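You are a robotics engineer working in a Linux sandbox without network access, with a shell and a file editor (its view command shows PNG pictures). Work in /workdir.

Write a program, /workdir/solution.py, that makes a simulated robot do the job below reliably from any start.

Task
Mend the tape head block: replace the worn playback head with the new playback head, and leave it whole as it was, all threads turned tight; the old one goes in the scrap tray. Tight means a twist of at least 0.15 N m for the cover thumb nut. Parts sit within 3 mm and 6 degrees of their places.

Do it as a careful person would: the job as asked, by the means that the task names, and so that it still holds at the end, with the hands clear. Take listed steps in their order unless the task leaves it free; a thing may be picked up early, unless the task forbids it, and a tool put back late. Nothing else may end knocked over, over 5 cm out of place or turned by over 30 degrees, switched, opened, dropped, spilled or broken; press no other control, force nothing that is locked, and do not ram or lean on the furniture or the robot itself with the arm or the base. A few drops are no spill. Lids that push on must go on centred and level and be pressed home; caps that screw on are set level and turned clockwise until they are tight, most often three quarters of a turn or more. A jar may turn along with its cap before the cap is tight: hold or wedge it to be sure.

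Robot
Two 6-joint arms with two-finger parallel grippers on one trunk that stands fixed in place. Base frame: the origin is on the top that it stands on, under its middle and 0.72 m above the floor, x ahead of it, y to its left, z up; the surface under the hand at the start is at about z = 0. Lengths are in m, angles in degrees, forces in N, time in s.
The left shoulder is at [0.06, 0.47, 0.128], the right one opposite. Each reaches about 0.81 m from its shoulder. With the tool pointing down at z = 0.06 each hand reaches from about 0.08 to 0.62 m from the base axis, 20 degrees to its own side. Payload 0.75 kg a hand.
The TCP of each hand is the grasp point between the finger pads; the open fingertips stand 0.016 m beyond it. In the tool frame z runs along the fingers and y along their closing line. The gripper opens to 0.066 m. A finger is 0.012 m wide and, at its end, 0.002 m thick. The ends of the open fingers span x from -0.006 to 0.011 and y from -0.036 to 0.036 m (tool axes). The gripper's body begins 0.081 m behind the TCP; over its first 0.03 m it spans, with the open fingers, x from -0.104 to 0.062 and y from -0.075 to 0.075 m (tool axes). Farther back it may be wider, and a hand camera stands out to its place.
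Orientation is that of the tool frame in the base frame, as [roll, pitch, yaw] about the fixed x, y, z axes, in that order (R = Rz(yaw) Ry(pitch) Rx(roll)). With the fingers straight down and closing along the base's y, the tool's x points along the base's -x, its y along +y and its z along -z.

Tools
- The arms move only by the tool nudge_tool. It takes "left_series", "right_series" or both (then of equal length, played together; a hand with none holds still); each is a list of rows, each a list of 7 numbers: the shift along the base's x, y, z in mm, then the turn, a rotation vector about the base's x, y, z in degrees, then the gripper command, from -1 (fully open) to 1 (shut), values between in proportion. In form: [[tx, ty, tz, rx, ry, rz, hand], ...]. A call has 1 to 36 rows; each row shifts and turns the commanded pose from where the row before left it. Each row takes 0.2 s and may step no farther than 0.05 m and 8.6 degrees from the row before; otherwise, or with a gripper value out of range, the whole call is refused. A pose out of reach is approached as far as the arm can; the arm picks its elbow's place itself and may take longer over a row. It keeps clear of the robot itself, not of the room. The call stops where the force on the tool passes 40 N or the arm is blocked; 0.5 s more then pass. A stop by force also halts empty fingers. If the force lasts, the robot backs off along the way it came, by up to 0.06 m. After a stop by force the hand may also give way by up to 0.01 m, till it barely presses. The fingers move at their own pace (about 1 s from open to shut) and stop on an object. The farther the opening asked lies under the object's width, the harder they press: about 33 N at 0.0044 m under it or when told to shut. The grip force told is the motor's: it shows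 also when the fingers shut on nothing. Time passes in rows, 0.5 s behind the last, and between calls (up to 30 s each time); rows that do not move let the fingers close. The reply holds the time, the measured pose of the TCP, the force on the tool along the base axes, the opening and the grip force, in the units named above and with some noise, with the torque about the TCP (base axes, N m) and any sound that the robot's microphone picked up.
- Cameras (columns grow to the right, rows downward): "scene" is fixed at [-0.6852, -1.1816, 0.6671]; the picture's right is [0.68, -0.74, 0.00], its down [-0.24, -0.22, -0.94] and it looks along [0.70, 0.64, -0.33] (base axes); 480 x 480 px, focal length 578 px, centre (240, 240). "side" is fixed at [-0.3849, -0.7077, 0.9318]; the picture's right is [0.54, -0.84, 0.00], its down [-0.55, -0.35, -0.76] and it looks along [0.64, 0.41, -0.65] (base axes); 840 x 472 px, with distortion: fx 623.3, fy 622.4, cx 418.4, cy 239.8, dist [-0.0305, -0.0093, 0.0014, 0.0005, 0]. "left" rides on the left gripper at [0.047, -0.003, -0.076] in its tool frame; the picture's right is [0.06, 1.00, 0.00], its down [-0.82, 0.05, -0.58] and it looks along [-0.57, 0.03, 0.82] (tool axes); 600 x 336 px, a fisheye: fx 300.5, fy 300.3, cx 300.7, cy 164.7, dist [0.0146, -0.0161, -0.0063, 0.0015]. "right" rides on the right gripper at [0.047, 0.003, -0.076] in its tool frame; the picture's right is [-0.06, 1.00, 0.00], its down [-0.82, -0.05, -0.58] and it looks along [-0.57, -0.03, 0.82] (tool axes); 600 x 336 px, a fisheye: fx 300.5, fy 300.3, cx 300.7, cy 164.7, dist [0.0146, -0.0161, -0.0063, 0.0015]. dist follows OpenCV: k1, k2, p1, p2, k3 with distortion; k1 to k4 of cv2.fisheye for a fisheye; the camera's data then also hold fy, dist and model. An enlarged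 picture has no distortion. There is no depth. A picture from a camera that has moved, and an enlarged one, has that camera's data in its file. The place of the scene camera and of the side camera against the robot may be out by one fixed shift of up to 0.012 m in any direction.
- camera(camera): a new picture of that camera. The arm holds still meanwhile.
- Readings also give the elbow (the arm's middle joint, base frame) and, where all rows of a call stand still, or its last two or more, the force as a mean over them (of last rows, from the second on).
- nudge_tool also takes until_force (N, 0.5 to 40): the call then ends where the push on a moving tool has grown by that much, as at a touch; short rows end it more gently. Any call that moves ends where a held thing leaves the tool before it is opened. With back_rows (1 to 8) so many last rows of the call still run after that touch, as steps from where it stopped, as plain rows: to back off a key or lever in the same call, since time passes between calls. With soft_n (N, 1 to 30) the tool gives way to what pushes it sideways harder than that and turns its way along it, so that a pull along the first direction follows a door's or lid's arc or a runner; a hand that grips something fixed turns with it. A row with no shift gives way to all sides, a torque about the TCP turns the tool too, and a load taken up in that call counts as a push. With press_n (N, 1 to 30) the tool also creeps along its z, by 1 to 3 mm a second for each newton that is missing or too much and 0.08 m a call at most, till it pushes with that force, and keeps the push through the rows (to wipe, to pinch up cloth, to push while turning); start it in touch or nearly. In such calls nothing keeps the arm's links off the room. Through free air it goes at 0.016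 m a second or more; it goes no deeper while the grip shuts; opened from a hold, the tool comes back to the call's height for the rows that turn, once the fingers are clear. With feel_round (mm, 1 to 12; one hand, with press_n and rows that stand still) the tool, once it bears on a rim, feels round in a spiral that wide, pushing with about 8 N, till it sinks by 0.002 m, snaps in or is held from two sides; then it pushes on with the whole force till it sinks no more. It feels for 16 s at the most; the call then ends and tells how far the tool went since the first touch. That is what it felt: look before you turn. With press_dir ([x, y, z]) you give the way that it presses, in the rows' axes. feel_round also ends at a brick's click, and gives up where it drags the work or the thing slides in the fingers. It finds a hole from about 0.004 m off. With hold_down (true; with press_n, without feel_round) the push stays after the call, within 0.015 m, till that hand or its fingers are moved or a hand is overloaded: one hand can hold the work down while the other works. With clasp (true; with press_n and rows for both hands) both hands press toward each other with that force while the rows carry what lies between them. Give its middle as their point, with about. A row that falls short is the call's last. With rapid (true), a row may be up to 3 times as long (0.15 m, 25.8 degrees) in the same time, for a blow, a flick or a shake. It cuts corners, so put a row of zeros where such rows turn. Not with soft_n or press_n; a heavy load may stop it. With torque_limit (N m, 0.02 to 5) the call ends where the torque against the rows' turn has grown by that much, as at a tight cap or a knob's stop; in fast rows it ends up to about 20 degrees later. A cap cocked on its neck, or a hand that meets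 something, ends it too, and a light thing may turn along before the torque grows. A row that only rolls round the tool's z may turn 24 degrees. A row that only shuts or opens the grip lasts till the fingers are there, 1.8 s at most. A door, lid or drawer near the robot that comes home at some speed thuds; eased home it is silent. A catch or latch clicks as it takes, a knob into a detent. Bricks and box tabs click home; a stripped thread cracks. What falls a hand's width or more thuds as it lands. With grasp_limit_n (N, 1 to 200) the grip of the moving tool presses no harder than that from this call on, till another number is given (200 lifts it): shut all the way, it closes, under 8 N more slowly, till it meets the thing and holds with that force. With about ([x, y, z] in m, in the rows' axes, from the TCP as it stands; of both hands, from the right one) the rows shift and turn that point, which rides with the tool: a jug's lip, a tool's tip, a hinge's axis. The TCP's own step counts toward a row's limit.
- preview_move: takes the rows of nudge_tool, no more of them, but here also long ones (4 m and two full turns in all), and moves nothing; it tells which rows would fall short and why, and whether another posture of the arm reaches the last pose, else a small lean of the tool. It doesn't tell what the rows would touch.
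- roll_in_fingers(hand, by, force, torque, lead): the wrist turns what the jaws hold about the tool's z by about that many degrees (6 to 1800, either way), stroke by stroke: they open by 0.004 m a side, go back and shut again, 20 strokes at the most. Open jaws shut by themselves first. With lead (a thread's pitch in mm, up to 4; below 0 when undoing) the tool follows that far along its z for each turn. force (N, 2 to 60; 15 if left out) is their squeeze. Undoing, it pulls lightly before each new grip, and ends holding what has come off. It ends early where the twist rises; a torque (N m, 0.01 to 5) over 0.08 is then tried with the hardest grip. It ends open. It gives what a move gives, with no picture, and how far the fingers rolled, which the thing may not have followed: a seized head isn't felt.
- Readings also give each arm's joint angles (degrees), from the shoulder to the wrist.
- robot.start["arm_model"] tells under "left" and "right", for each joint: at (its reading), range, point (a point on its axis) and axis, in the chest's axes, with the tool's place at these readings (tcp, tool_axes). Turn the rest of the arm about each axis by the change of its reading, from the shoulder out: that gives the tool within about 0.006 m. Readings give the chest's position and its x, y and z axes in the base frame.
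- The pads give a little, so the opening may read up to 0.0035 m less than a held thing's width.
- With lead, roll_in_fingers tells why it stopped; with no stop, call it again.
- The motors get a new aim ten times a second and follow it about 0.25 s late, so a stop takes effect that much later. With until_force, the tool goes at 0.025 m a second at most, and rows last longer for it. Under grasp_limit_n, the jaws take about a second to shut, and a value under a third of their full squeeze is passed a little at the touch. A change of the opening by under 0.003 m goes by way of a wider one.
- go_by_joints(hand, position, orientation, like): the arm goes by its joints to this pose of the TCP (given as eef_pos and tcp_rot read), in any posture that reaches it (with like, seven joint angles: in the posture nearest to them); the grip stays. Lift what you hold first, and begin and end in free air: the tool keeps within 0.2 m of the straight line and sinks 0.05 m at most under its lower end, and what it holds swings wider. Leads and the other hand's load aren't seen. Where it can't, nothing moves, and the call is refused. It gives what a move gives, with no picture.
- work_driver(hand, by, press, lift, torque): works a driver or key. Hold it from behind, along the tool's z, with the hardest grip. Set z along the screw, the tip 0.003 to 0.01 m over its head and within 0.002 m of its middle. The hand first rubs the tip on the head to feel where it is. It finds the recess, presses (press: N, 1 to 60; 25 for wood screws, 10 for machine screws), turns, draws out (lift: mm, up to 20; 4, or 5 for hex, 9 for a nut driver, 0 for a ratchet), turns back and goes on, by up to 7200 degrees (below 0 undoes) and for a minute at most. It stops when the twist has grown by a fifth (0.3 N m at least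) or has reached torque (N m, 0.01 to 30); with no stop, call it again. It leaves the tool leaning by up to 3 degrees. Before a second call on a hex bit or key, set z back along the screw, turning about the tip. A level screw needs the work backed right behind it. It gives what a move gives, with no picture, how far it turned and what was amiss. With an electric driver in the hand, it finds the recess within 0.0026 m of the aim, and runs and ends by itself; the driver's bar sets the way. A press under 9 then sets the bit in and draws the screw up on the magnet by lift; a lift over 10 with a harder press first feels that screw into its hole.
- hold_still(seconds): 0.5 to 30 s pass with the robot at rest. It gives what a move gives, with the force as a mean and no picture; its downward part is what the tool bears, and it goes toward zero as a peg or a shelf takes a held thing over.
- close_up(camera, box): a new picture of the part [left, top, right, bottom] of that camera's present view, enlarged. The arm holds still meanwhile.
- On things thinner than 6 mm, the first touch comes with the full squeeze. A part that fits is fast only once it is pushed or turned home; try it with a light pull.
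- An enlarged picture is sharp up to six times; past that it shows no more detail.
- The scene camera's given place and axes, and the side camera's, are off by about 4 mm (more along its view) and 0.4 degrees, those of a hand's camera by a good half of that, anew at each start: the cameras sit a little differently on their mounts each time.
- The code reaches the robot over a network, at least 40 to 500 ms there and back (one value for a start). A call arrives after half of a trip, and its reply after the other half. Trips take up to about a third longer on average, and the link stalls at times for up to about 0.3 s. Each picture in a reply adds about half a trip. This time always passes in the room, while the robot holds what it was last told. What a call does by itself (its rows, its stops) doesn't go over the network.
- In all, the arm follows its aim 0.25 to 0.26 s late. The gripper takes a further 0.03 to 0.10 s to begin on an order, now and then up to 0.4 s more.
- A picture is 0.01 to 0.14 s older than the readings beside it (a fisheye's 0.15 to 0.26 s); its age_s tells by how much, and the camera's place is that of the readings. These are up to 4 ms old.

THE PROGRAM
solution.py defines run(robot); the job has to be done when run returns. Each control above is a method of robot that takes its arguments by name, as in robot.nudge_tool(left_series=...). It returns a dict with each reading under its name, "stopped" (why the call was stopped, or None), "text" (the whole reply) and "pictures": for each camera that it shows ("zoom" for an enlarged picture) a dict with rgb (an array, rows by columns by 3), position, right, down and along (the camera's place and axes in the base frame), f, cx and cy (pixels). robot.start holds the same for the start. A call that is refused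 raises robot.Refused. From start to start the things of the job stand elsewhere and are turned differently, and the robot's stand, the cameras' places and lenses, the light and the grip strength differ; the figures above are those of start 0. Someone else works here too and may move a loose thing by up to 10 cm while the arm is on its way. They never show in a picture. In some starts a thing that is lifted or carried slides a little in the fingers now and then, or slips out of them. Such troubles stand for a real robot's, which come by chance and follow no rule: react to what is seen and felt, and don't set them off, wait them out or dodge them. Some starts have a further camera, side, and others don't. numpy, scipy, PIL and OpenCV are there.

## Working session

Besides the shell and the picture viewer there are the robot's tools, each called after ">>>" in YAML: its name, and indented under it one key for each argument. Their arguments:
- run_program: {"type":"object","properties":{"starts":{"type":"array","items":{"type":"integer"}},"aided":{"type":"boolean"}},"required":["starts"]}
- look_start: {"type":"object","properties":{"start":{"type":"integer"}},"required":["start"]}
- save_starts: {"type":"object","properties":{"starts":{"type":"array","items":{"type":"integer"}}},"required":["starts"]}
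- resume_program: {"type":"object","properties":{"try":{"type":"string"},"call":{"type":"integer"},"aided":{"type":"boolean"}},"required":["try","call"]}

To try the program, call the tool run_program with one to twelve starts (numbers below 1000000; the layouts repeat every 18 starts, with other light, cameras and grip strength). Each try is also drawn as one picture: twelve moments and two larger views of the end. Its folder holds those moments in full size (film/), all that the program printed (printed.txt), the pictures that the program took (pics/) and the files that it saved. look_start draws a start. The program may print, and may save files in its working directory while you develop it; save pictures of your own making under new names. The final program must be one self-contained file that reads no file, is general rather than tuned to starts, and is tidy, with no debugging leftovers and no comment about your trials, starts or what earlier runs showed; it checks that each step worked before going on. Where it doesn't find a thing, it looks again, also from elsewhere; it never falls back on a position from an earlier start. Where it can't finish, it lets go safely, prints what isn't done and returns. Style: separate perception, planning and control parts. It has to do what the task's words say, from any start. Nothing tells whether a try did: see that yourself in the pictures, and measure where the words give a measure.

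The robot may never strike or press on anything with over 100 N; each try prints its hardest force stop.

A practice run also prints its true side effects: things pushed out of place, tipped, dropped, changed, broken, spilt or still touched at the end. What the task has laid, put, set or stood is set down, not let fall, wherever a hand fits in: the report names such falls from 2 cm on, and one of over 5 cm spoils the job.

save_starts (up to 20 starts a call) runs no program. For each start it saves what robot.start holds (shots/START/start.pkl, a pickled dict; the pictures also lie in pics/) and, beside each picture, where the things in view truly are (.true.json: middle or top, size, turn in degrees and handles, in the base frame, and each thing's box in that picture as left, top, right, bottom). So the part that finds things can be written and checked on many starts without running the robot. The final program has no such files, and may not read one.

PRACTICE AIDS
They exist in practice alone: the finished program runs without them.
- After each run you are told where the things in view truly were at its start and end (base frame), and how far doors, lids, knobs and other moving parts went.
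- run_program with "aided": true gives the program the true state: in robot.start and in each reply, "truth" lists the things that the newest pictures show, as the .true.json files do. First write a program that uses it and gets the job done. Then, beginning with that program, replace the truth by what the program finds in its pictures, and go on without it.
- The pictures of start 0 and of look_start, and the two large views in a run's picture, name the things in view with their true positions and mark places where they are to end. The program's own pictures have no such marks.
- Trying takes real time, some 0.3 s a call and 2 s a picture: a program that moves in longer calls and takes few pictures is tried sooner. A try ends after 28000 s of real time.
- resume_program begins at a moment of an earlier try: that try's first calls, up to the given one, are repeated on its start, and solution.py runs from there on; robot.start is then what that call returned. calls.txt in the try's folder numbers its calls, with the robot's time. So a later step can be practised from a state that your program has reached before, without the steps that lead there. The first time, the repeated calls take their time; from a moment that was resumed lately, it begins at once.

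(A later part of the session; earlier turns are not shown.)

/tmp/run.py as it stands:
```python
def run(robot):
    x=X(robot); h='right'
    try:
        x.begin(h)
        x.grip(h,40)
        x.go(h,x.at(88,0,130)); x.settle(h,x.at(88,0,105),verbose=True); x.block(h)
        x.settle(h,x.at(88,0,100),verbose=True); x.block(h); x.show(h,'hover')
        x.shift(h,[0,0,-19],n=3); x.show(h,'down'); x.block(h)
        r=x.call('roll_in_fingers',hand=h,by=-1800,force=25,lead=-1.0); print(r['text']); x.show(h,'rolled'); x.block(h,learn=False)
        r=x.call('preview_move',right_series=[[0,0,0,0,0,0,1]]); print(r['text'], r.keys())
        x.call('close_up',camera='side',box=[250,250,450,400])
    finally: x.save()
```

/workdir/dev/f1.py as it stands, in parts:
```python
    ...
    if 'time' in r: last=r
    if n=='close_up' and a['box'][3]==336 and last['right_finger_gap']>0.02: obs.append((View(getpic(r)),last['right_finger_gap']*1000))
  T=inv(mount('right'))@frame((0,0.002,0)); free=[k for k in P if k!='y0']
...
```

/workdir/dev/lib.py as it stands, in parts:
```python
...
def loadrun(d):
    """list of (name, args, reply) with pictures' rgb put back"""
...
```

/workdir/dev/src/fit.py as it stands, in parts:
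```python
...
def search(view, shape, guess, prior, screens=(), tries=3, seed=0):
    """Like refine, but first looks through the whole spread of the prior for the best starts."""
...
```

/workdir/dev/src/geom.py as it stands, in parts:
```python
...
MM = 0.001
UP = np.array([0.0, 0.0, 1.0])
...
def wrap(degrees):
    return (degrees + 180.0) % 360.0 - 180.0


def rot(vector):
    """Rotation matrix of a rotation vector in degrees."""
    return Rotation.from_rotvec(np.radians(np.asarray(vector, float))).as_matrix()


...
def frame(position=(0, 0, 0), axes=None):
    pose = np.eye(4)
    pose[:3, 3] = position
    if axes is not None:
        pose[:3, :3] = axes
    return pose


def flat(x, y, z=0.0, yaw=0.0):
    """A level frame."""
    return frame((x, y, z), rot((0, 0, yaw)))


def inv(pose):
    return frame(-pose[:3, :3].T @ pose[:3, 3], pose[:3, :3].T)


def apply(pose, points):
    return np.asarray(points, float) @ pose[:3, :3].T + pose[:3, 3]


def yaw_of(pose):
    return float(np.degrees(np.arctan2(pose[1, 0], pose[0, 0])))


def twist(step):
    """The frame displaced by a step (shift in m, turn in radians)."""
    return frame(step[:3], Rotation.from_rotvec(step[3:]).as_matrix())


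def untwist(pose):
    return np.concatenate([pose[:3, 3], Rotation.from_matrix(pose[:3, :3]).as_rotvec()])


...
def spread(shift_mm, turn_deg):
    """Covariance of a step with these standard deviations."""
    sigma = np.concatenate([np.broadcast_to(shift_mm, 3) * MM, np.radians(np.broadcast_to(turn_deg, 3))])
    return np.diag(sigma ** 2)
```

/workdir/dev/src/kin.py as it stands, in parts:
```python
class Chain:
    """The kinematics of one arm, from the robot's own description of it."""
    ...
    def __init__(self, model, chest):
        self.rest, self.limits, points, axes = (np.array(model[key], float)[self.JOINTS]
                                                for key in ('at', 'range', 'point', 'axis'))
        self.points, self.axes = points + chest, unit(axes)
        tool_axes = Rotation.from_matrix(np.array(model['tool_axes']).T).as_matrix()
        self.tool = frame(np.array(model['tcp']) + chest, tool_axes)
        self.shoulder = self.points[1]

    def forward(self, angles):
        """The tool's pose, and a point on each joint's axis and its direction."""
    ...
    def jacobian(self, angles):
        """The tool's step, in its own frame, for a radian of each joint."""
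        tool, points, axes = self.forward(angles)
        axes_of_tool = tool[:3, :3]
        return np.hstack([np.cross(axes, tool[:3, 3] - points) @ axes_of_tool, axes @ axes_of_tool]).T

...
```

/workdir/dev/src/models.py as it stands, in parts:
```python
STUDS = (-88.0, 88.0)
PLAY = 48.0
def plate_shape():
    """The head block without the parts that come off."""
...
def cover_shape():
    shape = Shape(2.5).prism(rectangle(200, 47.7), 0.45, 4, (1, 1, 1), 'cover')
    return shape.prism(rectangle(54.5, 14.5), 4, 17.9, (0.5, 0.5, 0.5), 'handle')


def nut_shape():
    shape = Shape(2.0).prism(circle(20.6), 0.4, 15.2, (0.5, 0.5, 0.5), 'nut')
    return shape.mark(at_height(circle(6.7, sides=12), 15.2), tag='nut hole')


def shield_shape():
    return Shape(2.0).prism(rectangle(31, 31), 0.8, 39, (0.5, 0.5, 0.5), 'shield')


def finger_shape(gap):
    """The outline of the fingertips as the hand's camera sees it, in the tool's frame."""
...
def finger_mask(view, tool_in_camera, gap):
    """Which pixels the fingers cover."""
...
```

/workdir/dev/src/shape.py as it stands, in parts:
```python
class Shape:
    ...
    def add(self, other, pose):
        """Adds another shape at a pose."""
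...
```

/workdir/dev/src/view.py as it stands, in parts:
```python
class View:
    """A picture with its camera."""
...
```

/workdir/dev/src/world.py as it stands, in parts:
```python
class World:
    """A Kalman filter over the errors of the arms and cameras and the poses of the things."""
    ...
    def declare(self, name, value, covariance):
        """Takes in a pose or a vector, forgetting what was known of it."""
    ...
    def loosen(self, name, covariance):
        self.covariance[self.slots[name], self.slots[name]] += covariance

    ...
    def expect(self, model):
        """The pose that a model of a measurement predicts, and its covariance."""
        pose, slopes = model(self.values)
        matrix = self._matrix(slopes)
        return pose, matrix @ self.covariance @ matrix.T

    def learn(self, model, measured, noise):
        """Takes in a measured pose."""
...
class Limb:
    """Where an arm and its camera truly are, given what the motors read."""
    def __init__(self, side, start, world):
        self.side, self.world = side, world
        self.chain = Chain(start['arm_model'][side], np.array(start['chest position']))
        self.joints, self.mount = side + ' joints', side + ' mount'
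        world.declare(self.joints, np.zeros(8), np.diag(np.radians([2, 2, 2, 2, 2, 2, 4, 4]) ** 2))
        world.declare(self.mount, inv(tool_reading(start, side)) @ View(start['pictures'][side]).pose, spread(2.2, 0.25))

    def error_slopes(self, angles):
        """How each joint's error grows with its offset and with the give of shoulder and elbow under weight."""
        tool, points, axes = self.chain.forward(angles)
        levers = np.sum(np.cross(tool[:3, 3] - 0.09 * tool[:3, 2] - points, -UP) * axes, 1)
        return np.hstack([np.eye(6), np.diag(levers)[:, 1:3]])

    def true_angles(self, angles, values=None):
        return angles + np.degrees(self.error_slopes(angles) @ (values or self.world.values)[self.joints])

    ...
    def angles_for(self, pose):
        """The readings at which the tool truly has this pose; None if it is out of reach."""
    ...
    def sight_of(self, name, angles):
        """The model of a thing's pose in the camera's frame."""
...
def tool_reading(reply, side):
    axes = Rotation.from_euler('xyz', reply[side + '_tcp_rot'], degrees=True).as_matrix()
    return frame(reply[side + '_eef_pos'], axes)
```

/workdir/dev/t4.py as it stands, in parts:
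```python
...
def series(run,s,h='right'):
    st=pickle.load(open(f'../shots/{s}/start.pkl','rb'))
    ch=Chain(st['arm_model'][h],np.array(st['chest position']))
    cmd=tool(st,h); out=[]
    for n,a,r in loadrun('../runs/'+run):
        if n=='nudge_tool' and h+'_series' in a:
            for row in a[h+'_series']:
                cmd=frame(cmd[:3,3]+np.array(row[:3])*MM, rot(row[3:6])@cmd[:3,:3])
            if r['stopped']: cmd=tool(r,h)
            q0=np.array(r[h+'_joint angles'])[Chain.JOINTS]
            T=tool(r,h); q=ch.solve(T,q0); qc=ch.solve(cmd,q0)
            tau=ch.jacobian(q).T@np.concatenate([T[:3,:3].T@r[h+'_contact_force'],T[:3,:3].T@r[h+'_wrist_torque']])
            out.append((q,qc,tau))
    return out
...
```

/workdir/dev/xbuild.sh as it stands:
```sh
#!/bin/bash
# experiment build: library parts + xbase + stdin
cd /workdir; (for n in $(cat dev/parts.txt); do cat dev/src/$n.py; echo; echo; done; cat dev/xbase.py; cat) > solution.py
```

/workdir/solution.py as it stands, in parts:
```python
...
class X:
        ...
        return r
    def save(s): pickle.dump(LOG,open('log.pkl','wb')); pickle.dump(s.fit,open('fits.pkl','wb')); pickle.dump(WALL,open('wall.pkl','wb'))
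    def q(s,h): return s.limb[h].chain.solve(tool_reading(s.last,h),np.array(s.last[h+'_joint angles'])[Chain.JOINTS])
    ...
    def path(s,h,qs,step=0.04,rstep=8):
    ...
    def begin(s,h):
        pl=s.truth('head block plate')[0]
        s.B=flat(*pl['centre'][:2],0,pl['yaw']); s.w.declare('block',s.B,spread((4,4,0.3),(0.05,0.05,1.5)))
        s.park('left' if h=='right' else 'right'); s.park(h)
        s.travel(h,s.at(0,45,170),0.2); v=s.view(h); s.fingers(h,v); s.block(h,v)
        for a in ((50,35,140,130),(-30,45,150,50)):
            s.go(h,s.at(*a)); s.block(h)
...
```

```bash
cd /workdir
cat > dev/src/arm.py <<'EOF'
class Trouble(Exception):
    """A step did not work out."""


class Link:
    """The robot's controls, with its newest readings."""

    def __init__(self, robot):
        self.robot, self.readings = robot, robot.start

    def call(self, control, **arguments):
        try:
            reply = getattr(self.robot, control)(**arguments)
        except self.robot.Refused as refusal:
            raise Trouble(f'{control} was refused: {refusal}')
        if 'time' in reply:
            self.readings = reply
        return reply


class Arm:
    """Moves one arm to true poses, making up for the sag and the friction of its joints."""
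    FRICTION = np.array([0.15, 1.05, 0.4, 0.1, 0.2, 0.15])  # degrees by which a turning joint trails its command
    DROOP = np.array([0.0, -2.7, -1.5, 0.0, 0.0, 0.0])  # degrees for each metre of lever
    SMALLEST_STEP = np.array([0.07, 0.13, 0.13, 0.05, 0.05, 0.12])
    OPEN = 66 * MM

    def __init__(self, link, limb):
        self.link, self.limb, self.chain, self.side = link, limb, limb.chain, limb.side
        self.aim, self.aim_known = tool_reading(link.readings, self.side), False
        self.opening = self.OPEN
        self.leads = np.array([-self.FRICTION, self.FRICTION])

    @property
    def angles(self):
        near = np.array(self.link.readings[self.side + '_joint angles'])[Chain.JOINTS]
        angles = self.chain.solve(tool_reading(self.link.readings, self.side), near)
        return near if angles is None or np.abs(angles - near).max() > 3 else angles

    @property
    def pose(self):
        return self.limb.tool(self.angles)

    @property
    def gap(self):
        return self.link.readings[self.side + '_finger_gap']

    def command_for(self, angles, way=0):
        """The command that holds the joints at these angles, or drives them there the given way (-1, 0, 1)."""
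        lead = self.leads.mean(0) + way * (self.leads[1] - self.leads[0]) / 2
        return angles + self.DROOP * self.limb.levers(angles) + lead

    def send(self, steps, **options):
        """Plays (joint command, opening) steps, one a row; gives the reason if it was stopped."""
        rows, aims, aim = [], [], self.aim
        for command, opening in steps:
            move = untwist(inv(aim) @ self.chain.forward(command)[0])
            rolls = np.linalg.norm(move[:3]) < 0.02 * MM and np.linalg.norm(move[3:5]) < 1e-4
            if rolls:
                move[:5] = 0
            count = int(1 + max(np.linalg.norm(move[:3]) / 0.049, np.degrees(np.linalg.norm(move[3:])) / (23.9 if rolls else 8.5)))
            shift, turn = aim[:3, :3] @ move[:3] / count, np.degrees(aim[:3, :3] @ move[3:]) / count
            for _ in range(count):
                aim = frame(aim[:3, 3] + shift, rot(turn) @ aim[:3, :3])
                rows.append([*map(float, shift / MM), *map(float, turn), float(np.clip(1 - 2 * opening / self.OPEN, -1, 1))])
                aims.append(aim)
            self.opening = opening
        for first in range(0, len(rows), 36):
            reply = self.link.call('nudge_tool', **{self.side + '_series': rows[first:first + 36]}, **options)
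            if reply['stopped']:
                self.aim, self.aim_known = tool_reading(reply, self.side), False
                return reply['stopped']
            self.aim = aims[first:first + 36][-1]
        return None

    def find_aim(self):
        """Makes the commanded pose known again, as it is not at the start or after a stop. Needs free air."""
        if not self.aim_known:
            aim = self.chain.forward(self.command_for(self.angles))[0]
            self.link.call('go_by_joints', hand=self.side, position=aim[:3, 3].tolist(),
                           orientation=Rotation.from_matrix(aim[:3, :3]).as_euler('xyz', degrees=True).tolist(),
                           like=self.link.readings[self.side + '_joint angles'])
            self.aim, self.aim_known = aim, True

    def follow(self, track, rest=True, **options):
        """Goes through joint angles, one set a row."""
        steps, previous, way = [], self.angles, np.zeros(6)
        for angles in track:
            way = np.where(np.abs(angles - previous) > 0.02, np.sign(angles - previous), way)
            steps.append((self.command_for(angles, way), self.opening))
            previous = angles
        steps += [steps[-1], (self.command_for(previous), self.opening)] if rest else []
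        return self.send(steps, **options)

    def solve(self, pose):
        angles = self.limb.angles_for(pose)
        if angles is None:
            raise Trouble(f'the {self.side} arm does not reach {np.round(pose[:3, 3], 3)}')
        return angles

    def line_to(self, pose, pace):
        """Joint angles along the straight way to a pose."""
        start = self.pose
        move = untwist(inv(start) @ pose)
        count = int(1 + max(np.linalg.norm(move[:3]) / pace, np.degrees(np.linalg.norm(move[3:])) / 6))
        return [self.solve(start @ twist(move * k / count)) for k in range(1, count + 1)]

    def slide(self, pose, pace=6 * MM):
        """Goes straight to a pose nearby."""
        stopped = self.follow(self.line_to(pose, pace))
        if stopped:
            raise Trouble(stopped)

    def touch(self, pose, force=6.0, pace=3 * MM):
        """Goes straight toward a pose; tells whether something stopped the tool on the way."""
        track = self.line_to(pose, pace)
        lead_in = self.command_for(self.angles, np.sign(track[-1] - self.angles) * 0.8)
        self.send([(lead_in, self.opening)])
        return self.follow(track + track[-1:], rest=False, until_force=force) is not None

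    def swing(self, track):
        """Goes along a planned track in free air."""
        self.find_aim()
        self.leads = (self.leads + [-self.FRICTION, self.FRICTION]) / 2
        stopped = self.follow(track)
        if stopped:
            raise Trouble(stopped)

    def settle(self, pose, across=0.5 * MM, along=1.0 * MM, tries=8):
        """Edges the joints on till the tool rests at a pose; the wrist makes up for what the big joints miss."""
        scale = np.concatenate([[across, across, along], np.radians([0.7, 0.7, 0.4]) * max(1, across / (0.5 * MM))])
        for _ in range(tries):
            angles = self.angles
            miss = untwist(inv(self.limb.tool(angles)) @ pose) / scale
            if max(np.linalg.norm(miss[:2]), np.abs(miss[2:]).max()) < 1:
                return True
            slopes = np.radians(self.chain.jacobian(angles)) / scale[:, None]
            active = np.ones(6, bool)
            for joints in (slice(0, 3), slice(0, 6), slice(0, 0)):
                step = np.linalg.lstsq(slopes * active, miss, rcond=None)[0]
                active[joints] &= np.abs(step[joints]) > self.SMALLEST_STEP[joints]
            way, goal = np.sign(step) * active, angles + step
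            if self.send([(self.command_for(goal, way), self.opening)] * 2 + [(self.command_for(goal), self.opening)]):
                return False
            short = np.clip(goal - self.angles, -0.5, 0.5)
            for joint in np.flatnonzero(active):
                self.leads[int(way[joint] > 0), joint] += 0.8 * short[joint]
            self.leads = np.clip(self.leads, [-self.FRICTION - 0.9, self.FRICTION - 0.9], [0.9 - self.FRICTION, 0.9 + self.FRICTION])
        return False

    def set_fingers(self, opening, **options):
        """Opens or shuts the fingers and waits for them."""
        self.opening = opening
        row = [0.0] * 6 + [float(np.clip(1 - 2 * opening / self.OPEN, -1, 1))]
        self.link.call('nudge_tool', **{self.side + '_series': [row]}, **options)

    def strokes(self, centre, start, turn, opening, count, **options):
        """Turns what lies between the fingers by strokes of the last joint, coming back open each time."""
        def at(roll):
            return np.append(centre[:5], roll)
        rolls = start + np.linspace(0, turn, int(abs(turn) / 23.5) + 2)
        steps = [(at(start), 0.0)] + [(at(roll), 0.0) for roll in rolls[1:]]
        steps += [(at(roll), opening) for roll in rolls[::-1]]
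        return self.send(steps * count, **options)
EOF
python - <<'EOF'
s=open('/workdir/dev/src/world.py').read()
a=s.index("    def error_slopes"); b=s.index("    def true_angles")
s=s[:a]+'''    def levers(self, angles):
        """The lever of the hand's weight about each joint."""
        tool, points, axes = self.chain.forward(angles)
        return np.sum(np.cross(tool[:3, 3] - 0.09 * tool[:3, 2] - points, -UP) * axes, 1)

    def error_slopes(self, angles):
        """How each joint's error grows with its offset and with the give of shoulder and elbow under weight."""
        return np.hstack([np.eye(6), np.diag(self.levers(angles))[:, 1:3]])

'''+s[b:]
open('/workdir/dev/src/world.py','w').write(s)
EOF
cat > dev/src/plan.py <<'EOF'
def hand_pose(position, heading, lean=0.0):
    """The tool pointing down, its camera looking along the heading; a lean tips the fingers that way."""
    return frame(position, rot((0, 0, heading)) @ rot((0, -lean, 0)) @ np.diag([-1.0, 1.0, -1.0]))


def raised(pose, height):
    return frame(pose[:3, 3] + height * UP, pose[:3, :3])


def hoist(limb, angles, height):
    """Joint angles with the tool straight above, at the height or as near to it as the arm reaches."""
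    pose = limb.tool(angles)
    for rise in np.arange(height - pose[2, 3], 0, -0.005):
        lifted = limb.angles_for(raised(pose, rise))
        if lifted is not None:
            return lifted
    return angles


def joint_track(limb, start, goal, level=False, pace=0.036):
    """Joint angles in steps that fit a row; a level track keeps the tool from dipping."""
    ends = [limb.tool(angles) for angles in (start, goal)]
    probe = [limb.chain.forward(start + (goal - start) * k / 6)[0] for k in range(7)]
    moves = np.array([untwist(inv(a) @ b) for a, b in zip(probe, probe[1:])])
    count = int(1 + 6 * max(np.linalg.norm(moves[:, :3], axis=1).max() / pace,
                            np.degrees(np.linalg.norm(moves[:, 3:], axis=1).max()) / 8))
    track = []
    for share in np.arange(1, count + 1) / count:
        angles = start + (goal - start) * share
        dip = ends[0][2, 3] * (1 - share) + ends[1][2, 3] * share - limb.tool(angles)[2, 3]
        if level and dip > MM:
            lifted = limb.chain.solve(raised(limb.chain.forward(angles)[0], dip), angles)
            angles = angles if lifted is None else lifted
        track.append(angles)
    return track


def route(limb, start, goal, height):
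    """Up to the height, across, and down to the goal."""
    over_start, over_goal = hoist(limb, start, height), hoist(limb, goal, height)
    track = joint_track(limb, start, over_start, pace=0.025) if over_start is not start else []
    track += joint_track(limb, over_start, over_goal, level=True)
    return track + (joint_track(limb, over_goal, goal, pace=0.02) if over_goal is not goal else [])
EOF
echo "geom shape view fit kin models world plan arm" > dev/parts.txt
cat > dev/xbase.py <<'EOF'
import pickle, time
np.set_printoptions(precision=2, suppress=True, linewidth=200)
LOG=[]
class Rec:
    def __init__(s,r): s.r=r; s.start=r.start; s.Refused=r.Refused
    def __getattr__(s,name):
        def f(**k):
            t=time.time(); r=getattr(s.r,name)(**k)
            LOG.append((name,dict(k,wall=time.time()-t),{a:(b if a!='pictures' else {c:{e:f for e,f in d.items() if e!='rgb'} for c,d in b.items()}) for a,b in r.items()})); return r
        return f
class X:
    def __init__(s, robot):
        s.link=Link(Rec(robot)); s.w=World(); s.start=robot.start
        s.arms={h:Arm(s.link,Limb(h,robot.start,s.w)) for h in ('left','right')}
        s.seen={h:None for h in s.arms}; s.fit=[]; s.parts={'nut0':1,'nut1':1,'cover':1,'shield':1}
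    def save(s): pickle.dump(LOG,open('log.pkl','wb')); pickle.dump(s.fit,open('fits.pkl','wb'))
    def show(s,a,tag=''):
        l=s.link.readings; h=a.side; T=inv(s.w['block'])@a.pose
        print(f"#{len(LOG)} {tag} t={l['time']} inblock={T[:3,3]*1000} tilt={np.degrees(T[:2,2])} lag={a.chain.solve(a.aim,a.angles)-a.angles} F={l[h+'_contact_force']} T={l[h+'_wrist_torque']} gap={l[h+'_finger_gap']} gf={l[h+'_grasp_force']} stop={l['stopped'] and l['stopped'][:60]}")
    def travel(s,a,T,z=0.14): a.swing(route(a.limb,a.angles,a.solve(T),z))
    def park(s,a):
        q=a.solve(hand_pose([0.26,0.45*(1 if a.side=='left' else -1),0.30],0)); m=q.copy(); m[[0,5]]=a.angles[[0,5]]
        a.swing(joint_track(a.limb,a.angles,m)+joint_track(a.limb,m,q))
    def view(s,a,box=(100,0,500,336)):
        v=View(s.link.call('close_up',camera=a.side,box=list(box))['pictures']['zoom'])
        v.blocked=finger_mask(v,inv(s.w[a.limb.mount]),a.gap)
        s.fit.append(dict(n=len(LOG),side=a.side,cam=a.pose@s.w[a.limb.mount],mount=s.w[a.limb.mount],gap=a.gap,parts=dict(s.parts),block=s.w['block']))
        return v
    def fingers(s,a,v):
        L=a.limb; b=v.blocked; v.blocked=b*False
        g,C=s.w.expect(L.sight_of_fingers); f=search(v,finger_shape(a.gap),g,C*2+spread(0.3,0.02)); v.blocked=b
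        s.w.learn(L.sight_of_fingers,f.pose,f.covariance+spread(0.2,0.05)); print('fingers',round(f.support,2),s.w[L.mount][:3,3]*1000)
    def shape(s):
        S=plate_shape()
        if s.parts['cover']: S.add(cover_shape(),frame((0,0,0.058)))
        if s.parts['shield']: S.add(shield_shape(),frame((PLAY*MM,0,0.017)))
        for k in (0,1):
            if s.parts[f'nut{k}']: S.add(nut_shape(),frame((STUDS[k]*MM,0,0.062)))
        return S
    def block(s,a,v=None,loose=0.3):
        L=a.limb; h=a.side; v=v or s.view(a); q=a.angles
        if s.seen[h] is not None: s.w.loosen(L.joints,np.diag(np.r_[np.radians(0.008)**2*np.abs(q-s.seen[h]),0,0]))
        s.seen[h]=q; s.w.loosen('block',spread((loose,loose,0),(0,0,loose/3)))
        m=L.sight_of('block',q); g,C=s.w.expect(m)
        f=search(v,s.shape(),g,C*2+spread(1,0.3)); e=untwist(inv(g)@f.pose)
        if f.support>0.5: s.w.learn(m,f.pose,f.covariance+spread(0.1,0.03))
        s.fit[-1].update(fit=f.pose,cam=a.pose@s.w[a.limb.mount],block=s.w['block'])
        print(f'#{len(LOG)} block sup={f.support:.2f} n={f.count:.0f} innov={e[:3]*1000} {np.degrees(e[3:])} -> {s.w["block"][:3,3]*1000} {yaw_of(s.w["block"]):.1f}')
        return f
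    def at(s,x,y,z,heading=90,lean=0): return s.w['block']@hand_pose(np.array([x,y,z])*MM,heading,lean)
    def tr(s,*names):
        for t in LOG[-1][2]['truth']:
            if t['name'] in names: print('   ',t['name'],apply(inv(s.w['block']),t['centre'])*1000,wrap(t['yaw']-yaw_of(s.w['block'])))
    def settle(s,a,T,**k):
        n=len(LOG); ok=a.settle(T,**k); e=untwist(inv(a.pose)@T); print('   settle',ok,len(LOG)-n,e[:3]*1000,np.degrees(e[3:]),'leads',a.leads.ravel())
    def begin(s,a):
        pl=[t for t in s.start['truth'] if t['name']=='head block plate'][0]
        s.w.declare('block',flat(*pl['centre'][:2],0,pl['yaw']),spread((4,4,0.3),(0.05,0.05,1.5)))
        for b in s.arms.values():
            if b is not a: s.park(b)
        s.travel(a,s.at(0,45,170),0.22); v=s.view(a); s.fingers(a,v); s.block(a,v)
        s.travel(a,s.at(50,35,140,130)); s.block(a)
    def put(s,a,xy,z,heading,gap):
        T=hand_pose([*xy,z*MM],heading); s.travel(a,raised(T,0.012))
        r=a.touch(raised(T,-0.008)); print('put',r,a.pose[:3,3]*1000,s.link.readings[a.side+'_contact_force'])
        a.set_fingers(gap*MM); a.slide(raised(a.pose,0.06),0.015)
EOF
cat <<'EOF' | dev/xbuild.sh
SP={4:((0.21,-0.29),(0.25,-0.27),(0.13,-0.15),(0.36,-0.19),(0.29,-0.235))}
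def run(robot):
    x=X(robot); a=x.arms['right']; sp=SP[4]
    try:
        x.begin(a)
        for k in (1,0):
            a.opening=0.036; sx=STUDS[k]
            x.travel(a,x.at(sx,0,102,40),0.12); x.block(a); a.slide(x.at(sx,0,83,40)); x.settle(a,x.at(sx,0,83,40),across=0.7*MM); x.show(a,'down')
            for i in range(7):
                c=a.chain.solve(a.aim,a.angles); a.strokes(c,c[5],-165,0.030,2,grasp_limit_n=30); x.show(a,'str')
                if i%3==0: x.block(a,loose=1); x.tr('cover thumb nut')
            a.set_fingers(0); a.slide(raised(a.pose,0.025)); x.show(a,'up'); x.parts[f'nut{k}']=0; x.block(a); x.tr('cover thumb nut')
            x.put(a,sp[1-k],16,0,36); x.view(a)
        x.travel(a,x.at(0,0,102,0)); x.block(a); a.slide(x.at(0,0,81,0)); x.settle(a,x.at(0,0,81,0),across=1*MM); x.show(a,'cover')
        a.set_fingers(0); x.show(a,'grip'); x.view(a); a.slide(raised(a.pose,0.035),4*MM); x.show(a,'up'); x.view(a); x.tr('head cover'); x.parts['cover']=0
        x.put(a,sp[2],23,-102,36); x.view(a)
        for p in ((48,20,130,90),(48,20,130,200),(48,0,130,0),(70,20,110,90)):
            x.travel(a,x.at(*p),0.13); x.block(a)
        a.opening=0.039; x.travel(a,x.at(48,0,80,90),0.11); x.block(a); x.settle(a,x.at(48,0,78,90)); a.slide(x.at(48,0,61,90)); x.show(a,'shield'); x.view(a)
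        a.set_fingers(0); x.show(a,'grip'); x.view(a); a.slide(raised(a.pose,0.05),4*MM); x.show(a,'up'); x.view(a); x.tr('hum shield','worn playback head'); x.parts['shield']=0
        x.put(a,sp[3],44,0,42); x.view(a)
        for p in ((48,20,110,90),(48,20,110,200),(48,0,110,0)):
            x.travel(a,x.at(*p),0.12); x.block(a)
        a.opening=0.030; x.travel(a,x.at(48,0,74,90),0.11); x.block(a); x.settle(a,x.at(48,0,72,90)); a.slide(x.at(48,0,55,90)); x.show(a,'head'); x.view(a)
        a.set_fingers(0); x.show(a,'grip'); x.view(a); T=a.pose
        for i in range(1,5): a.slide(raised(T,i*5*MM)); x.show(a,'up')
        x.view(a); x.tr('worn playback head','head block plate')
        x.put(a,sp[4],36,0,40); x.view(a)
        for p in ((48,20,110,90),(48,5,80,90),(48,20,110,200),(48,0,110,0)):
            x.travel(a,x.at(*p),0.12); x.block(a)
        for hd in (-60,30,120,190):
            x.travel(a,hand_pose([*sp[3],0.09],hd),0.10); x.view(a)
    finally: x.save()
EOF
```

```text
(no output)
```

>>> run_program:
  starts: [4]
  aided: true

```text
start 4: the program crashed; ended at 418 s after 90 calls; force stops 0; side effects: hb cover is still touched; picture: runs/013_start4/film.png
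truly, at the start (base frame, m): head block plate middle [0.248, -0.1, 0.037], turned -102.0 degrees; tape guide middle [0.224, -0.013, 0.032], turned -102.0 degrees; tape guide middle [0.191, -0.17, 0.032], turned -102.0 degrees; hum shield middle [0.238, -0.147, 0.037], turned -102.0 degrees; head cover middle [0.248, -0.1, 0.067], turned -102.0 degrees; erase head middle [0.258, -0.053, 0.035], turned -102.0 degrees; record head middle [0.248, -0.1, 0.035], turned -102.0 degrees; playback head middle [0.371, -0.088, 0.016], turned 86.0 degrees; cover thumb nut middle [0.266, -0.013, 0.069], turned -102.0 degrees; cover thumb nut middle [0.23, -0.186, 0.069], turned -102.0 degrees; worn playback head middle [0.238, -0.147, 0.035], turned -102.0 degrees; scrap top [0.266, 0.114, 0.004], turned -85.0 degrees; scrap tray middle [0.266, 0.114, 0.011], turned -85.0 degrees; head block leaflet middle [0.559, -0.466, 0.133], turned -104.0 degrees; spare head board middle [0.344, -0.298, 0.009], turned -85.0 degrees
truly, at the end (base frame, m): head block plate middle [0.248, -0.099, 0.037], turned -102.0 degrees; tape guide middle [0.224, -0.013, 0.032], turned -102.0 degrees; tape guide middle [0.192, -0.169, 0.032], turned -102.0 degrees; hum shield middle [0.238, -0.146, 0.037], turned -102.0 degrees; head cover middle [0.247, -0.1, 0.1], turned -101.0 degrees; erase head middle [0.258, -0.052, 0.035], turned -102.0 degrees; record head middle [0.248, -0.099, 0.035], turned -102.0 degrees; playback head middle [0.371, -0.088, 0.016], turned 86.0 degrees; cover thumb nut middle [0.254, -0.27, 0.008], turned 14.0 degrees; cover thumb nut middle [0.213, -0.291, 0.008], turned 34.0 degrees; worn playback head middle [0.238, -0.146, 0.035], turned -102.0 degrees; scrap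 top [0.266, 0.114, 0.004], turned -85.0 degrees; scrap tray middle [0.266, 0.114, 0.011], turned -85.0 degrees; spare head board middle [0.344, -0.298, 0.009], turned -85.0 degrees
truly, parts that move: brown carton left bottom flap turns from 90 (shut) to 0 (open) degrees: 0 at the start, 0 to 0 on the way, 0 at the end; brown carton back bottom flap turns from 90 (shut) to 0 (open) degrees: 0 at the start, 0 to 0 on the way, 0 at the end; brown carton front bottom flap turns from 90 (shut) to 0 (open) degrees: 0 at the start, 0 to 0 on the way, 0 at the end
0.12  0.52] F=[-1.2, -3.2, -0.5] T=[0.04, -0.08, 0.0] gap=0.0304 gf=0.1 stop=None
#73 block sup=0.72 n=317 innov=[-0.01  0.1  -0.14] [0.06 0.02 0.1 ] -> [247.45 -99.67  -0.02] -102.2
    cover thumb nut [-88.64  -0.2   75.02] 57.23100310716114
    cover thumb nut [194.28   6.87   8.02] 136.23100310716114
#75 up t=391.3 inblock=[-90.02  -0.3  109.83] tilt=[-0.61 -0.26] lag=[ 0.02 -1.82 -0.39 -0.11  0.17  0.17] F=[2.2, 6.5, -0.3] T=[-0.18, 0.01, 0.03] gap=0.0206 gf=32.8 stop=None
#76 block sup=0.74 n=295 innov=[-0.04  0.01 -0.05] [ 0.06  0.05 -0.03] -> [247.41 -99.73  -0.02] -102.2
    cover thumb nut [-89.67  -0.41  96.02] 53.24943313388235
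    cover thumb nut [194.22   6.96   8.02] 136.24943313388235
put True [ 250.22 -270.09   21.32] [1.8, 1.1, 0.2]
#85 block sup=0.84 n=247 innov=[ 0.03 -0.12  0.23] [-0.11  0.01 -0.13] -> [247.35 -99.81  -0.02] -102.3
   settle True 0 [-0.88  0.33  0.41] [ 0.08 -0.13  0.27] leads [-0.15 -1.05 -0.4  -0.1  -0.21 -0.15  0.15  1.05  0.41  0.08  0.19  0.15]
#86 cover t=412.3 inblock=[-0.88 -0.34 81.41] tilt=[-0.13  0.08] lag=[-0.1  -1.14 -0.3   0.04  0.04  0.16] F=[1.1, 4.8, 1.1] T=[-0.14, 0.04, 0.0] gap=0.0356 gf=0.2 stop=None
#87 grip t=413.7 inblock=[-1.08 -0.37 81.2 ] tilt=[-0.23  0.08] lag=[-0.1  -1.13 -0.36  0.01  0.19  0.16] F=[1.0, 1.0, 0.3] T=[0.19, -0.04, 0.02] gap=0.0152 gf=33.1 stop=None
#89 up t=417.2 inblock=[ -0.55  -0.8  113.86] tilt=[-0.05  0.01] lag=[-0.04 -1.27 -0.69 -0.03  0.21  0.04] F=[-1.0, -2.4, -3.6] T=[0.14, -0.14, 0.02] gap=0.0152 gf=32.8 stop=None
    head cover [  0.26  -0.26 100.02] 1.3168305264207447
Traceback (most recent call last):
  File "solution.py", line 870, in run
    x.put(a,sp[2],23,-102,36); x.view(a)
    ~~~~~^^^^^^^^^^^^^^^^^^^^
  File "solution.py", line 852, in put
    T=hand_pose([*xy,z*MM],heading); s.travel(a,raised(T,0.012))
                                     ~~~~~~~~^^^^^^^^^^^^^^^^^^^
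  File "solution.py", line 808, in travel
    def travel(s,a,T,z=0.14): a.swing(route(a.limb,a.angles,a.solve(T),z))
                                                            ~~~~~~~^^^
  File "solution.py", line 720, in solve
    raise Trouble(f'the {self.side} arm does not reach {np.round(pose[:3, 3], 3)}')
<run_path>.Trouble: the right arm does not reach [ 0.13 -0.15  0.04]
```

```bash
cd /workdir; cat runs/013_start4/printed.txt | cut -c1-210 | head -75
```

```text
fingers 0.99 [ 49.75   1.55 -78.85]
#5 block sup=0.74 n=358 innov=[-7.19  3.24 -2.17] [2.04 0.68 0.72] -> [247.   -99.86  -0.01] -102.3
#7 block sup=0.82 n=327 innov=[ 0.49  0.23 -0.02] [0.34 0.04 0.1 ] -> [247.17 -99.43   0.01] -102.2
#9 block sup=0.79 n=283 innov=[-0.41  0.22 -0.08] [ 0.2   0.04 -0.01] -> [247.09 -99.4   -0.02] -102.3
   settle True 1 [ 0.08  0.56 -0.15] [-0.17  0.12 -0.08] leads [-0.15 -1.05 -0.38 -0.1  -0.2  -0.15  0.08  1.05  0.4   0.18  0.07  0.15]
#11 down t=24.0 inblock=[88.42 -0.38 82.86] tilt=[ 0.2  -0.05] lag=[-0.08 -0.94 -0.38  0.1  -0.17 -0.24] F=[-1.0, -1.9, -1.8] T=[-0.04, -0.04, 0.05] gap=0.0358 gf=0.1 stop=None
#14 str t=47.9 inblock=[87.41  0.05 84.43] tilt=[-0.18  0.04] lag=[-0.05 -0.75 -0.27  0.05 -0.08  0.52] F=[0.7, 1.0, -0.4] T=[-0.09, -0.03, 0.04] gap=0.0305 gf=0.1 stop=None
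#15 block sup=0.71 n=259 innov=[ 0.18  0.25 -0.17] [-0.15 -0.08 -0.07] -> [247.25 -99.69  -0.02] -102.3
    cover thumb nut [-88.7   -0.14  69.02] 0.2989416272142762
    cover thumb nut [88.    1.54 70.02] -38.701058372785724
#18 str t=72.5 inblock=[87.23  0.16 85.16] tilt=[-0.3   0.24] lag=[-0.05 -0.62 -0.29  0.18 -0.02  0.36] F=[1.4, 2.3, 1.6] T=[-0.15, 0.05, 0.02] gap=0.0308 gf=0.1 stop=None
#21 str t=96.1 inblock=[87.61 -0.18 85.36] tilt=[-0.3   0.24] lag=[-0.09 -0.52 -0.36  0.18 -0.04  0.33] F=[-0.5, -1.8, -0.3] T=[-0.07, 0.06, 0.04] gap=0.0296 gf=0.0 stop=None
#24 str t=119.7 inblock=[87.21 -0.87 86.07] tilt=[-0.53  0.04] lag=[-0.07 -0.39 -0.37 -0.12 -0.01  0.38] F=[-2.7, -4.5, -1.2] T=[0.17, -0.06, 0.01] gap=0.0298 gf=0.1 stop=None
#25 block sup=0.69 n=265 innov=[-0.19  0.03 -0.26] [-0.02 -0.05 -0.16] -> [247.18 -99.58  -0.02] -102.4
    cover thumb nut [-88.61  -0.21  69.02] 0.40336480576570466
    cover thumb nut [88.09  1.79 73.03] -161.5966351942343
#28 str t=144.6 inblock=[87.45 -0.99 86.53] tilt=[-0.46  0.12] lag=[-0.17 -0.38 -0.31 -0.01 -0.15  0.13] F=[-1.7, -2.2, -0.1] T=[0.19, -0.05, -0.03] gap=0.0298 gf=0.1 stop=None
#31 str t=168.2 inblock=[87.94 -0.49 86.65] tilt=[-0.41  0.04] lag=[-0.03 -0.36 -0.3  -0.08 -0.25  0.41] F=[-1.9, -3.5, -0.9] T=[0.19, -0.05, 0.03] gap=0.0299 gf=0.1 stop=None
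#34 str t=192.0 inblock=[86.74  0.01 86.7 ] tilt=[-0.73  0.28] lag=[-0.09 -0.35 -0.31  0.07  0.13  0.17] F=[-1.4, -2.0, 0.3] T=[0.06, -0.01, 0.01] gap=0.0294 gf=0.1 stop=None
#35 block sup=0.68 n=266 innov=[ 0.02  0.24 -0.19] [-0.01 -0.09 -0.08] -> [247.35 -99.59  -0.02] -102.4
    cover thumb nut [-88.58  -0.42  69.02] 0.43004193578588
    cover thumb nut [87.14  1.45 75.03] 77.43004193578588
#37 up t=196.3 inblock=[ 87.35  -0.77 111.17] tilt=[-0.84  0.16] lag=[-0.03 -0.77 -0.65  0.02  0.14  0.05] F=[-1.1, -2.5, -2.6] T=[0.15, -0.1, 0.02] gap=0.0205 gf=32.9 stop=None
#38 block sup=0.78 n=267 innov=[ 0.05 -0.08 -0.42] [-0.04 -0.1  -0.04] -> [247.66 -98.74  -0.02] -102.4
    cover thumb nut [-87.68  -0.5   69.01] 0.4077997430739515
    cover thumb nut [ 89.02   1.51 100.02] 74.40779974307395
put True [ 209.62 -290.71   18.97] [-1.5, -0.8, -0.9]
#47 block sup=0.79 n=336 innov=[ 0.42  0.31 -0.78] [ 0.08 -0.09  0.29] -> [247.46 -99.15  -0.03] -102.3
   settle True 1 [-0.35  0.09  0.3 ] [-0.14 -0.23 -0.06] leads [-0.15 -1.05 -0.4  -0.1  -0.22 -0.15  0.13  1.05  0.43  0.02  0.17  0.15]
#49 down t=218.5 inblock=[-88.21  -0.29  83.3 ] tilt=[-0.08 -0.26] lag=[-0.01 -1.34 -0.4  -0.11 -0.04  0.04] F=[-2.6, -5.5, -1.4] T=[0.13, -0.08, 0.02] gap=0.0354 gf=0.1 stop=None
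#52 str t=242.2 inblock=[-88.5    1.18  84.87] tilt=[-0.29 -0.03] lag=[ 0.08 -1.21 -0.32  0.07 -0.01  0.39] F=[-2.0, -3.3, -1.5] T=[0.08, 0.03, -0.03] gap=0.0304 gf=0.0 stop=None
#53 block sup=0.75 n=315 innov=[-0.1   0.4  -0.04] [0.02 0.16 0.1 ] -> [247.61 -99.64  -0.02] -102.3
    cover thumb nut [-88.57  -0.4   70.02] -37.74664772196897
    cover thumb nut [194.34   6.79   8.03] 136.253352278031
#56 str t=267.5 inblock=[-88.79   0.53  85.57] tilt=[-0.31 -0.11] lag=[ 0.05 -1.16 -0.26 -0.   -0.07  0.08] F=[-0.9, -2.6, -0.5] T=[0.15, -0.05, -0.01] gap=0.0298 gf=0.0 stop=None
#59 str t=291.4 inblock=[-88.22   0.74  85.77] tilt=[-0.31 -0.11] lag=[ 0.09 -1.04 -0.42 -0.01 -0.02  0.21] F=[0.6, 1.4, 1.3] T=[-0.11, 0.09, 0.0] gap=0.0304 gf=0.0 stop=None
#62 str t=315.0 inblock=[-88.84   1.33  87.25] tilt=[-0.44  0.04] lag=[ 0.09 -1.   -0.19  0.12 -0.13  0.29] F=[0.2, -0.5, 0.4] T=[-0.11, 0.04, 0.01] gap=0.0296 gf=0.0 stop=None
#63 block sup=0.72 n=317 innov=[-0.19 -0.1  -0.31] [ 0.03  0.04 -0.03] -> [247.43 -99.59  -0.02] -102.3
    cover thumb nut [-88.56  -0.3   73.02] -167.68987324204613
    cover thumb nut [194.35   7.17   8.02] 136.31012675795387
#66 str t=339.6 inblock=[-88.58   0.5   87.45] tilt=[-0.52 -0.03] lag=[ 0.02 -0.9  -0.35  0.04 -0.01  0.24] F=[-1.0, -2.3, -0.1] T=[-0.04, 0.05, 0.01] gap=0.0298 gf=0.1 stop=None
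#69 str t=363.2 inblock=[-88.27   0.46  88.55] tilt=[-0.53 -0.03] lag=[ 0.03 -0.78 -0.35  0.03 -0.14  0.45] F=[-2.1, -4.1, -0.9] T=[0.06, 0.04, 0.04] gap=0.0305 gf=0.1 stop=None
#72 str t=386.9 inblock=[-89.13   0.2   88.93] tilt=[-0.81 -0.01] lag=[-0.   -0.72 -0.38 -0.01  0.12  0.52] F=[-1.2, -3.2, -0.5] T=[0.04, -0.08, 0.0] gap=0.0304 gf=0.1 stop=None
#73 block sup=0.72 n=317 innov=[-0.01  0.1  -0.14] [0.06 0.02 0.1 ] -> [247.45 -99.67  -0.02] -102.2
    cover thumb nut [-88.64  -0.2   75.02] 57.23100310716114
    cover thumb nut [194.28   6.87   8.02] 136.23100310716114
#75 up t=391.3 inblock=[-90.02  -0.3  109.83] tilt=[-0.61 -0.26] lag=[ 0.02 -1.82 -0.39 -0.11  0.17  0.17] F=[2.2, 6.5, -0.3] T=[-0.18, 0.01, 0.03] gap=0.0206 gf=32.8 stop=None
#76 block sup=0.74 n=295 innov=[-0.04  0.01 -0.05] [ 0.06  0.05 -0.03] -> [247.41 -99.73  -0.02] -102.2
    cover thumb nut [-89.67  -0.41  96.02] 53.24943313388235
    cover thumb nut [194.22   6.96   8.02] 136.24943313388235
put True [ 250.22 -270.09   21.32] [1.8, 1.1, 0.2]
#85 block sup=0.84 n=247 innov=[ 0.03 -0.12  0.23] [-0.11  0.01 -0.13] -> [247.35 -99.81  -0.02] -102.3
   settle True 0 [-0.88  0.33  0.41] [ 0.08 -0.13  0.27] leads [-0.15 -1.05 -0.4  -0.1  -0.21 -0.15  0.15  1.05  0.41  0.08  0.19  0.15]
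#86 cover t=412.3 inblock=[-0.88 -0.34 81.41] tilt=[-0.13  0.08] lag=[-0.1  -1.14 -0.3   0.04  0.04  0.16] F=[1.1, 4.8, 1.1] T=[-0.14, 0.04, 0.0] gap=0.0356 gf=0.2 stop=None
#87 grip t=413.7 inblock=[-1.08 -0.37 81.2 ] tilt=[-0.23  0.08] lag=[-0.1  -1.13 -0.36  0.01  0.19  0.16] F=[1.0, 1.0, 0.3] T=[0.19, -0.04, 0.02] gap=0.0152 gf=33.1 stop=None
#89 up t=417.2 inblock=[ -0.55  -0.8  113.86] tilt=[-0.05  0.01] lag=[-0.04 -1.27 -0.69 -0.03  0.21  0.04] F=[-1.0, -2.4, -3.6] T=[0.14, -0.14, 0.02] gap=0.0152 gf=32.8 stop=None
    head cover [  0.26  -0.26 100.02] 1.3168305264207447
Traceback (most recent call last):
  File "solution.py", line 870, in run
    x.put(a,sp[2],23,-102,36); x.view(a)
    ~~~~~^^^^^^^^^^^^^^^^^^^^
  File "solution.py", line 852, in put
    T=hand_pose([*xy,z*MM],heading); s.travel(a,raised(T,0.012))
                                     ~~~~~~~~^^^^^^^^^^^^^^^^^^^
  File "solution.py", line 808, in travel
    def travel(s,a,T,z=0.14): a.swing(route(a.limb,a.angles,a.solve(T),z))
                                                            ~~~~~~~^^^
  File "solution.py", line 720, in solve
    raise Trouble(f'the {self.side} arm does not reach {np.round(pose[:3, 3], 3)}')
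<run_path>.Trouble: the right arm does not reach [ 0.13 -0.15  0.04]
```

```bash
cd /workdir; python - <<'EOF'
s=open('dev/src/kin.py').read()
s=s.replace("        self.shoulder = self.points[1]\n","        self.points[5], self.axes[5] = self.tool[:3, 3], self.tool[:3, 2] * np.sign(self.axes[5] @ self.tool[:3, 2])\n        self.shoulder = self.points[1]\n")
open('dev/src/kin.py','w').write(s)
import sys; sys.path.insert(0,'dev')
from lib import *
log=loadrun('runs/013_start4')
print([(n[:4],round(a['wall'],1),r.get('time')) for n,a,r in log][8:40], len(log))
EOF
cat >> dev/xbase.py <<'EOF'
class Replay:
    """plays back the first n logged replies, then goes on with the robot"""
    def __init__(s,robot,run,n,start):
        import glob
        from PIL import Image
        s.r=robot; s.Refused=robot.Refused; s.start=pickle.load(open(f'/workdir/shots/{start}/start.pkl','rb'))
        s.log=pickle.load(open(f'/workdir/runs/{run}/log.pkl','rb'))[:n]
        s.start['truth']=s.log[0][2]['truth'] if 'truth' not in s.start else s.start['truth']
        files=sorted((f for f in glob.glob(f'/workdir/runs/{run}/pics/*.png') if '/000_' not in f),key=lambda f:int(f.split('/')[-1].split('_')[0]))
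        for name,a,r in s.log:
            for p in r.get('pictures',{}).values(): p['rgb']=np.array(Image.open(files.pop(0)).convert('RGB'))
    def __getattr__(s,name):
        def f(**k):
            if s.log:
                n,a,r=s.log.pop(0); assert n==name,(n,name); return r
            return getattr(s.r,name)(**k)
        return f
EOF
python - <<'EOF'
r=open('/workdir/solution.py').read(); r=r[r.index('SP={4'):]
r=r.replace("x.put(a,sp[2],23,-102,36)","x.put(a,sp[2],23,78,36)")
a=r.index("    x=X(robot)"); b=r.index("        x.put(a,sp[2]")
r=r[:a]+'''    sp=SP[4]; st=pickle.load(open('/workdir/shots/4/start.pkl','rb')); live=robot.start; robot.start=st
    x=X(robot); a=x.arms['right']; log=pickle.load(open('/workdir/runs/013_start4/log.pkl','rb'))
    x.link.readings=[r for n,k,r in log if 'time' in r][-1]; x.parts.update(nut0=0,nut1=0,cover=0)
    x.w.values,x.w.slots,x.w.covariance=pickle.load(open('/workdir/dev/w013.pkl','rb')); a.opening=0
    try:
'''+r[b:]
open('/tmp/run.py','w').write(r)
EOF
cat > dev/a2.py <<'EOF'
from lib import *
exec(open('xbase.py').read())
st=pickle.load(open('../shots/4/start.pkl','rb'))
w=World(); L={h:Limb(h,st,w) for h in ('left','right')}['right']; w.declare('block',flat(0.248,-0.1,0,-102),spread((4,4,0.3),(0.05,0.05,1.5)))
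log=loadrun('../runs/013_start4'); fits=pickle.load(open('../runs/013_start4/fits.pkl','rb'))
w.declare(L.mount,fits[1]['mount'],spread(0.3,0.2))
for f in fits:
    if 'fit' in f:
        r=[r for n,a,r in log[:f['n']] if 'time' in r][-1]; q=L.chain.solve(tool_reading(r,'right'),np.array(r['right_joint angles'])[Chain.JOINTS])
        w.loosen('block',spread((.3,.3,0),(0,0,.1))); w.learn(L.sight_of('block',q),f['fit'],spread(0.3,0.1))
print(w['block'],np.degrees(w[L.joints])); pickle.dump((w.values,w.slots,w.covariance),open('w013.pkl','wb'))
EOF
cd dev; python a2.py; cd ..; dev/xbuild.sh < /tmp/run.py; tail -3 runs/013_start4/calls.txt
```

```text
[('clos', 1.5, None), ('nudg', 2.4, 22.4), ('nudg', 1.4, 24.0), ('nudg', 17.5, 32.7), ('nudg', 13.4, 41.3), ('nudg', 5.9, 47.9), ('clos', 1.7, None), ('nudg', 13.9, 57.4), ('nudg', 17.2, 66.0), ('nudg', 5.7, 72.5), ('nudg', 18.4, 81.0), ('nudg', 14.6, 89.6), ('nudg', 7.6, 96.1), ('nudg', 16.0, 104.5), ('nudg', 15.0, 113.1), ('nudg', 8.1, 119.7), ('clos', 1.6, None), ('nudg', 11.1, 129.4), ('nudg', 10.6, 138.0), ('nudg', 5.1, 144.6), ('nudg', 9.5, 153.1), ('nudg', 10.2, 161.7), ('nudg', 6.7, 168.2), ('nudg', 11.5, 176.8), ('nudg', 14.7, 185.4), ('nudg', 7.7, 192.0), ('clos', 1.7, None), ('nudg', 2.7, 194.1), ('nudg', 4.1, 196.3), ('clos', 1.5, None), ('nudg', 6.1, 201.5), ('nudg', 1.4, 202.5)] 90
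[[-0.21  0.98 -0.    0.25]
 [-0.98 -0.21  0.   -0.1 ]
 [ 0.    0.    1.   -0.  ]
 [ 0.    0.    0.    1.  ]] [-1.35  0.01 -0.17  1.83  1.59 -0.37 -0.23  0.63]
88 414.0 s close_up
89 417.2 s nudge_tool
90 417.5 s close_up
```

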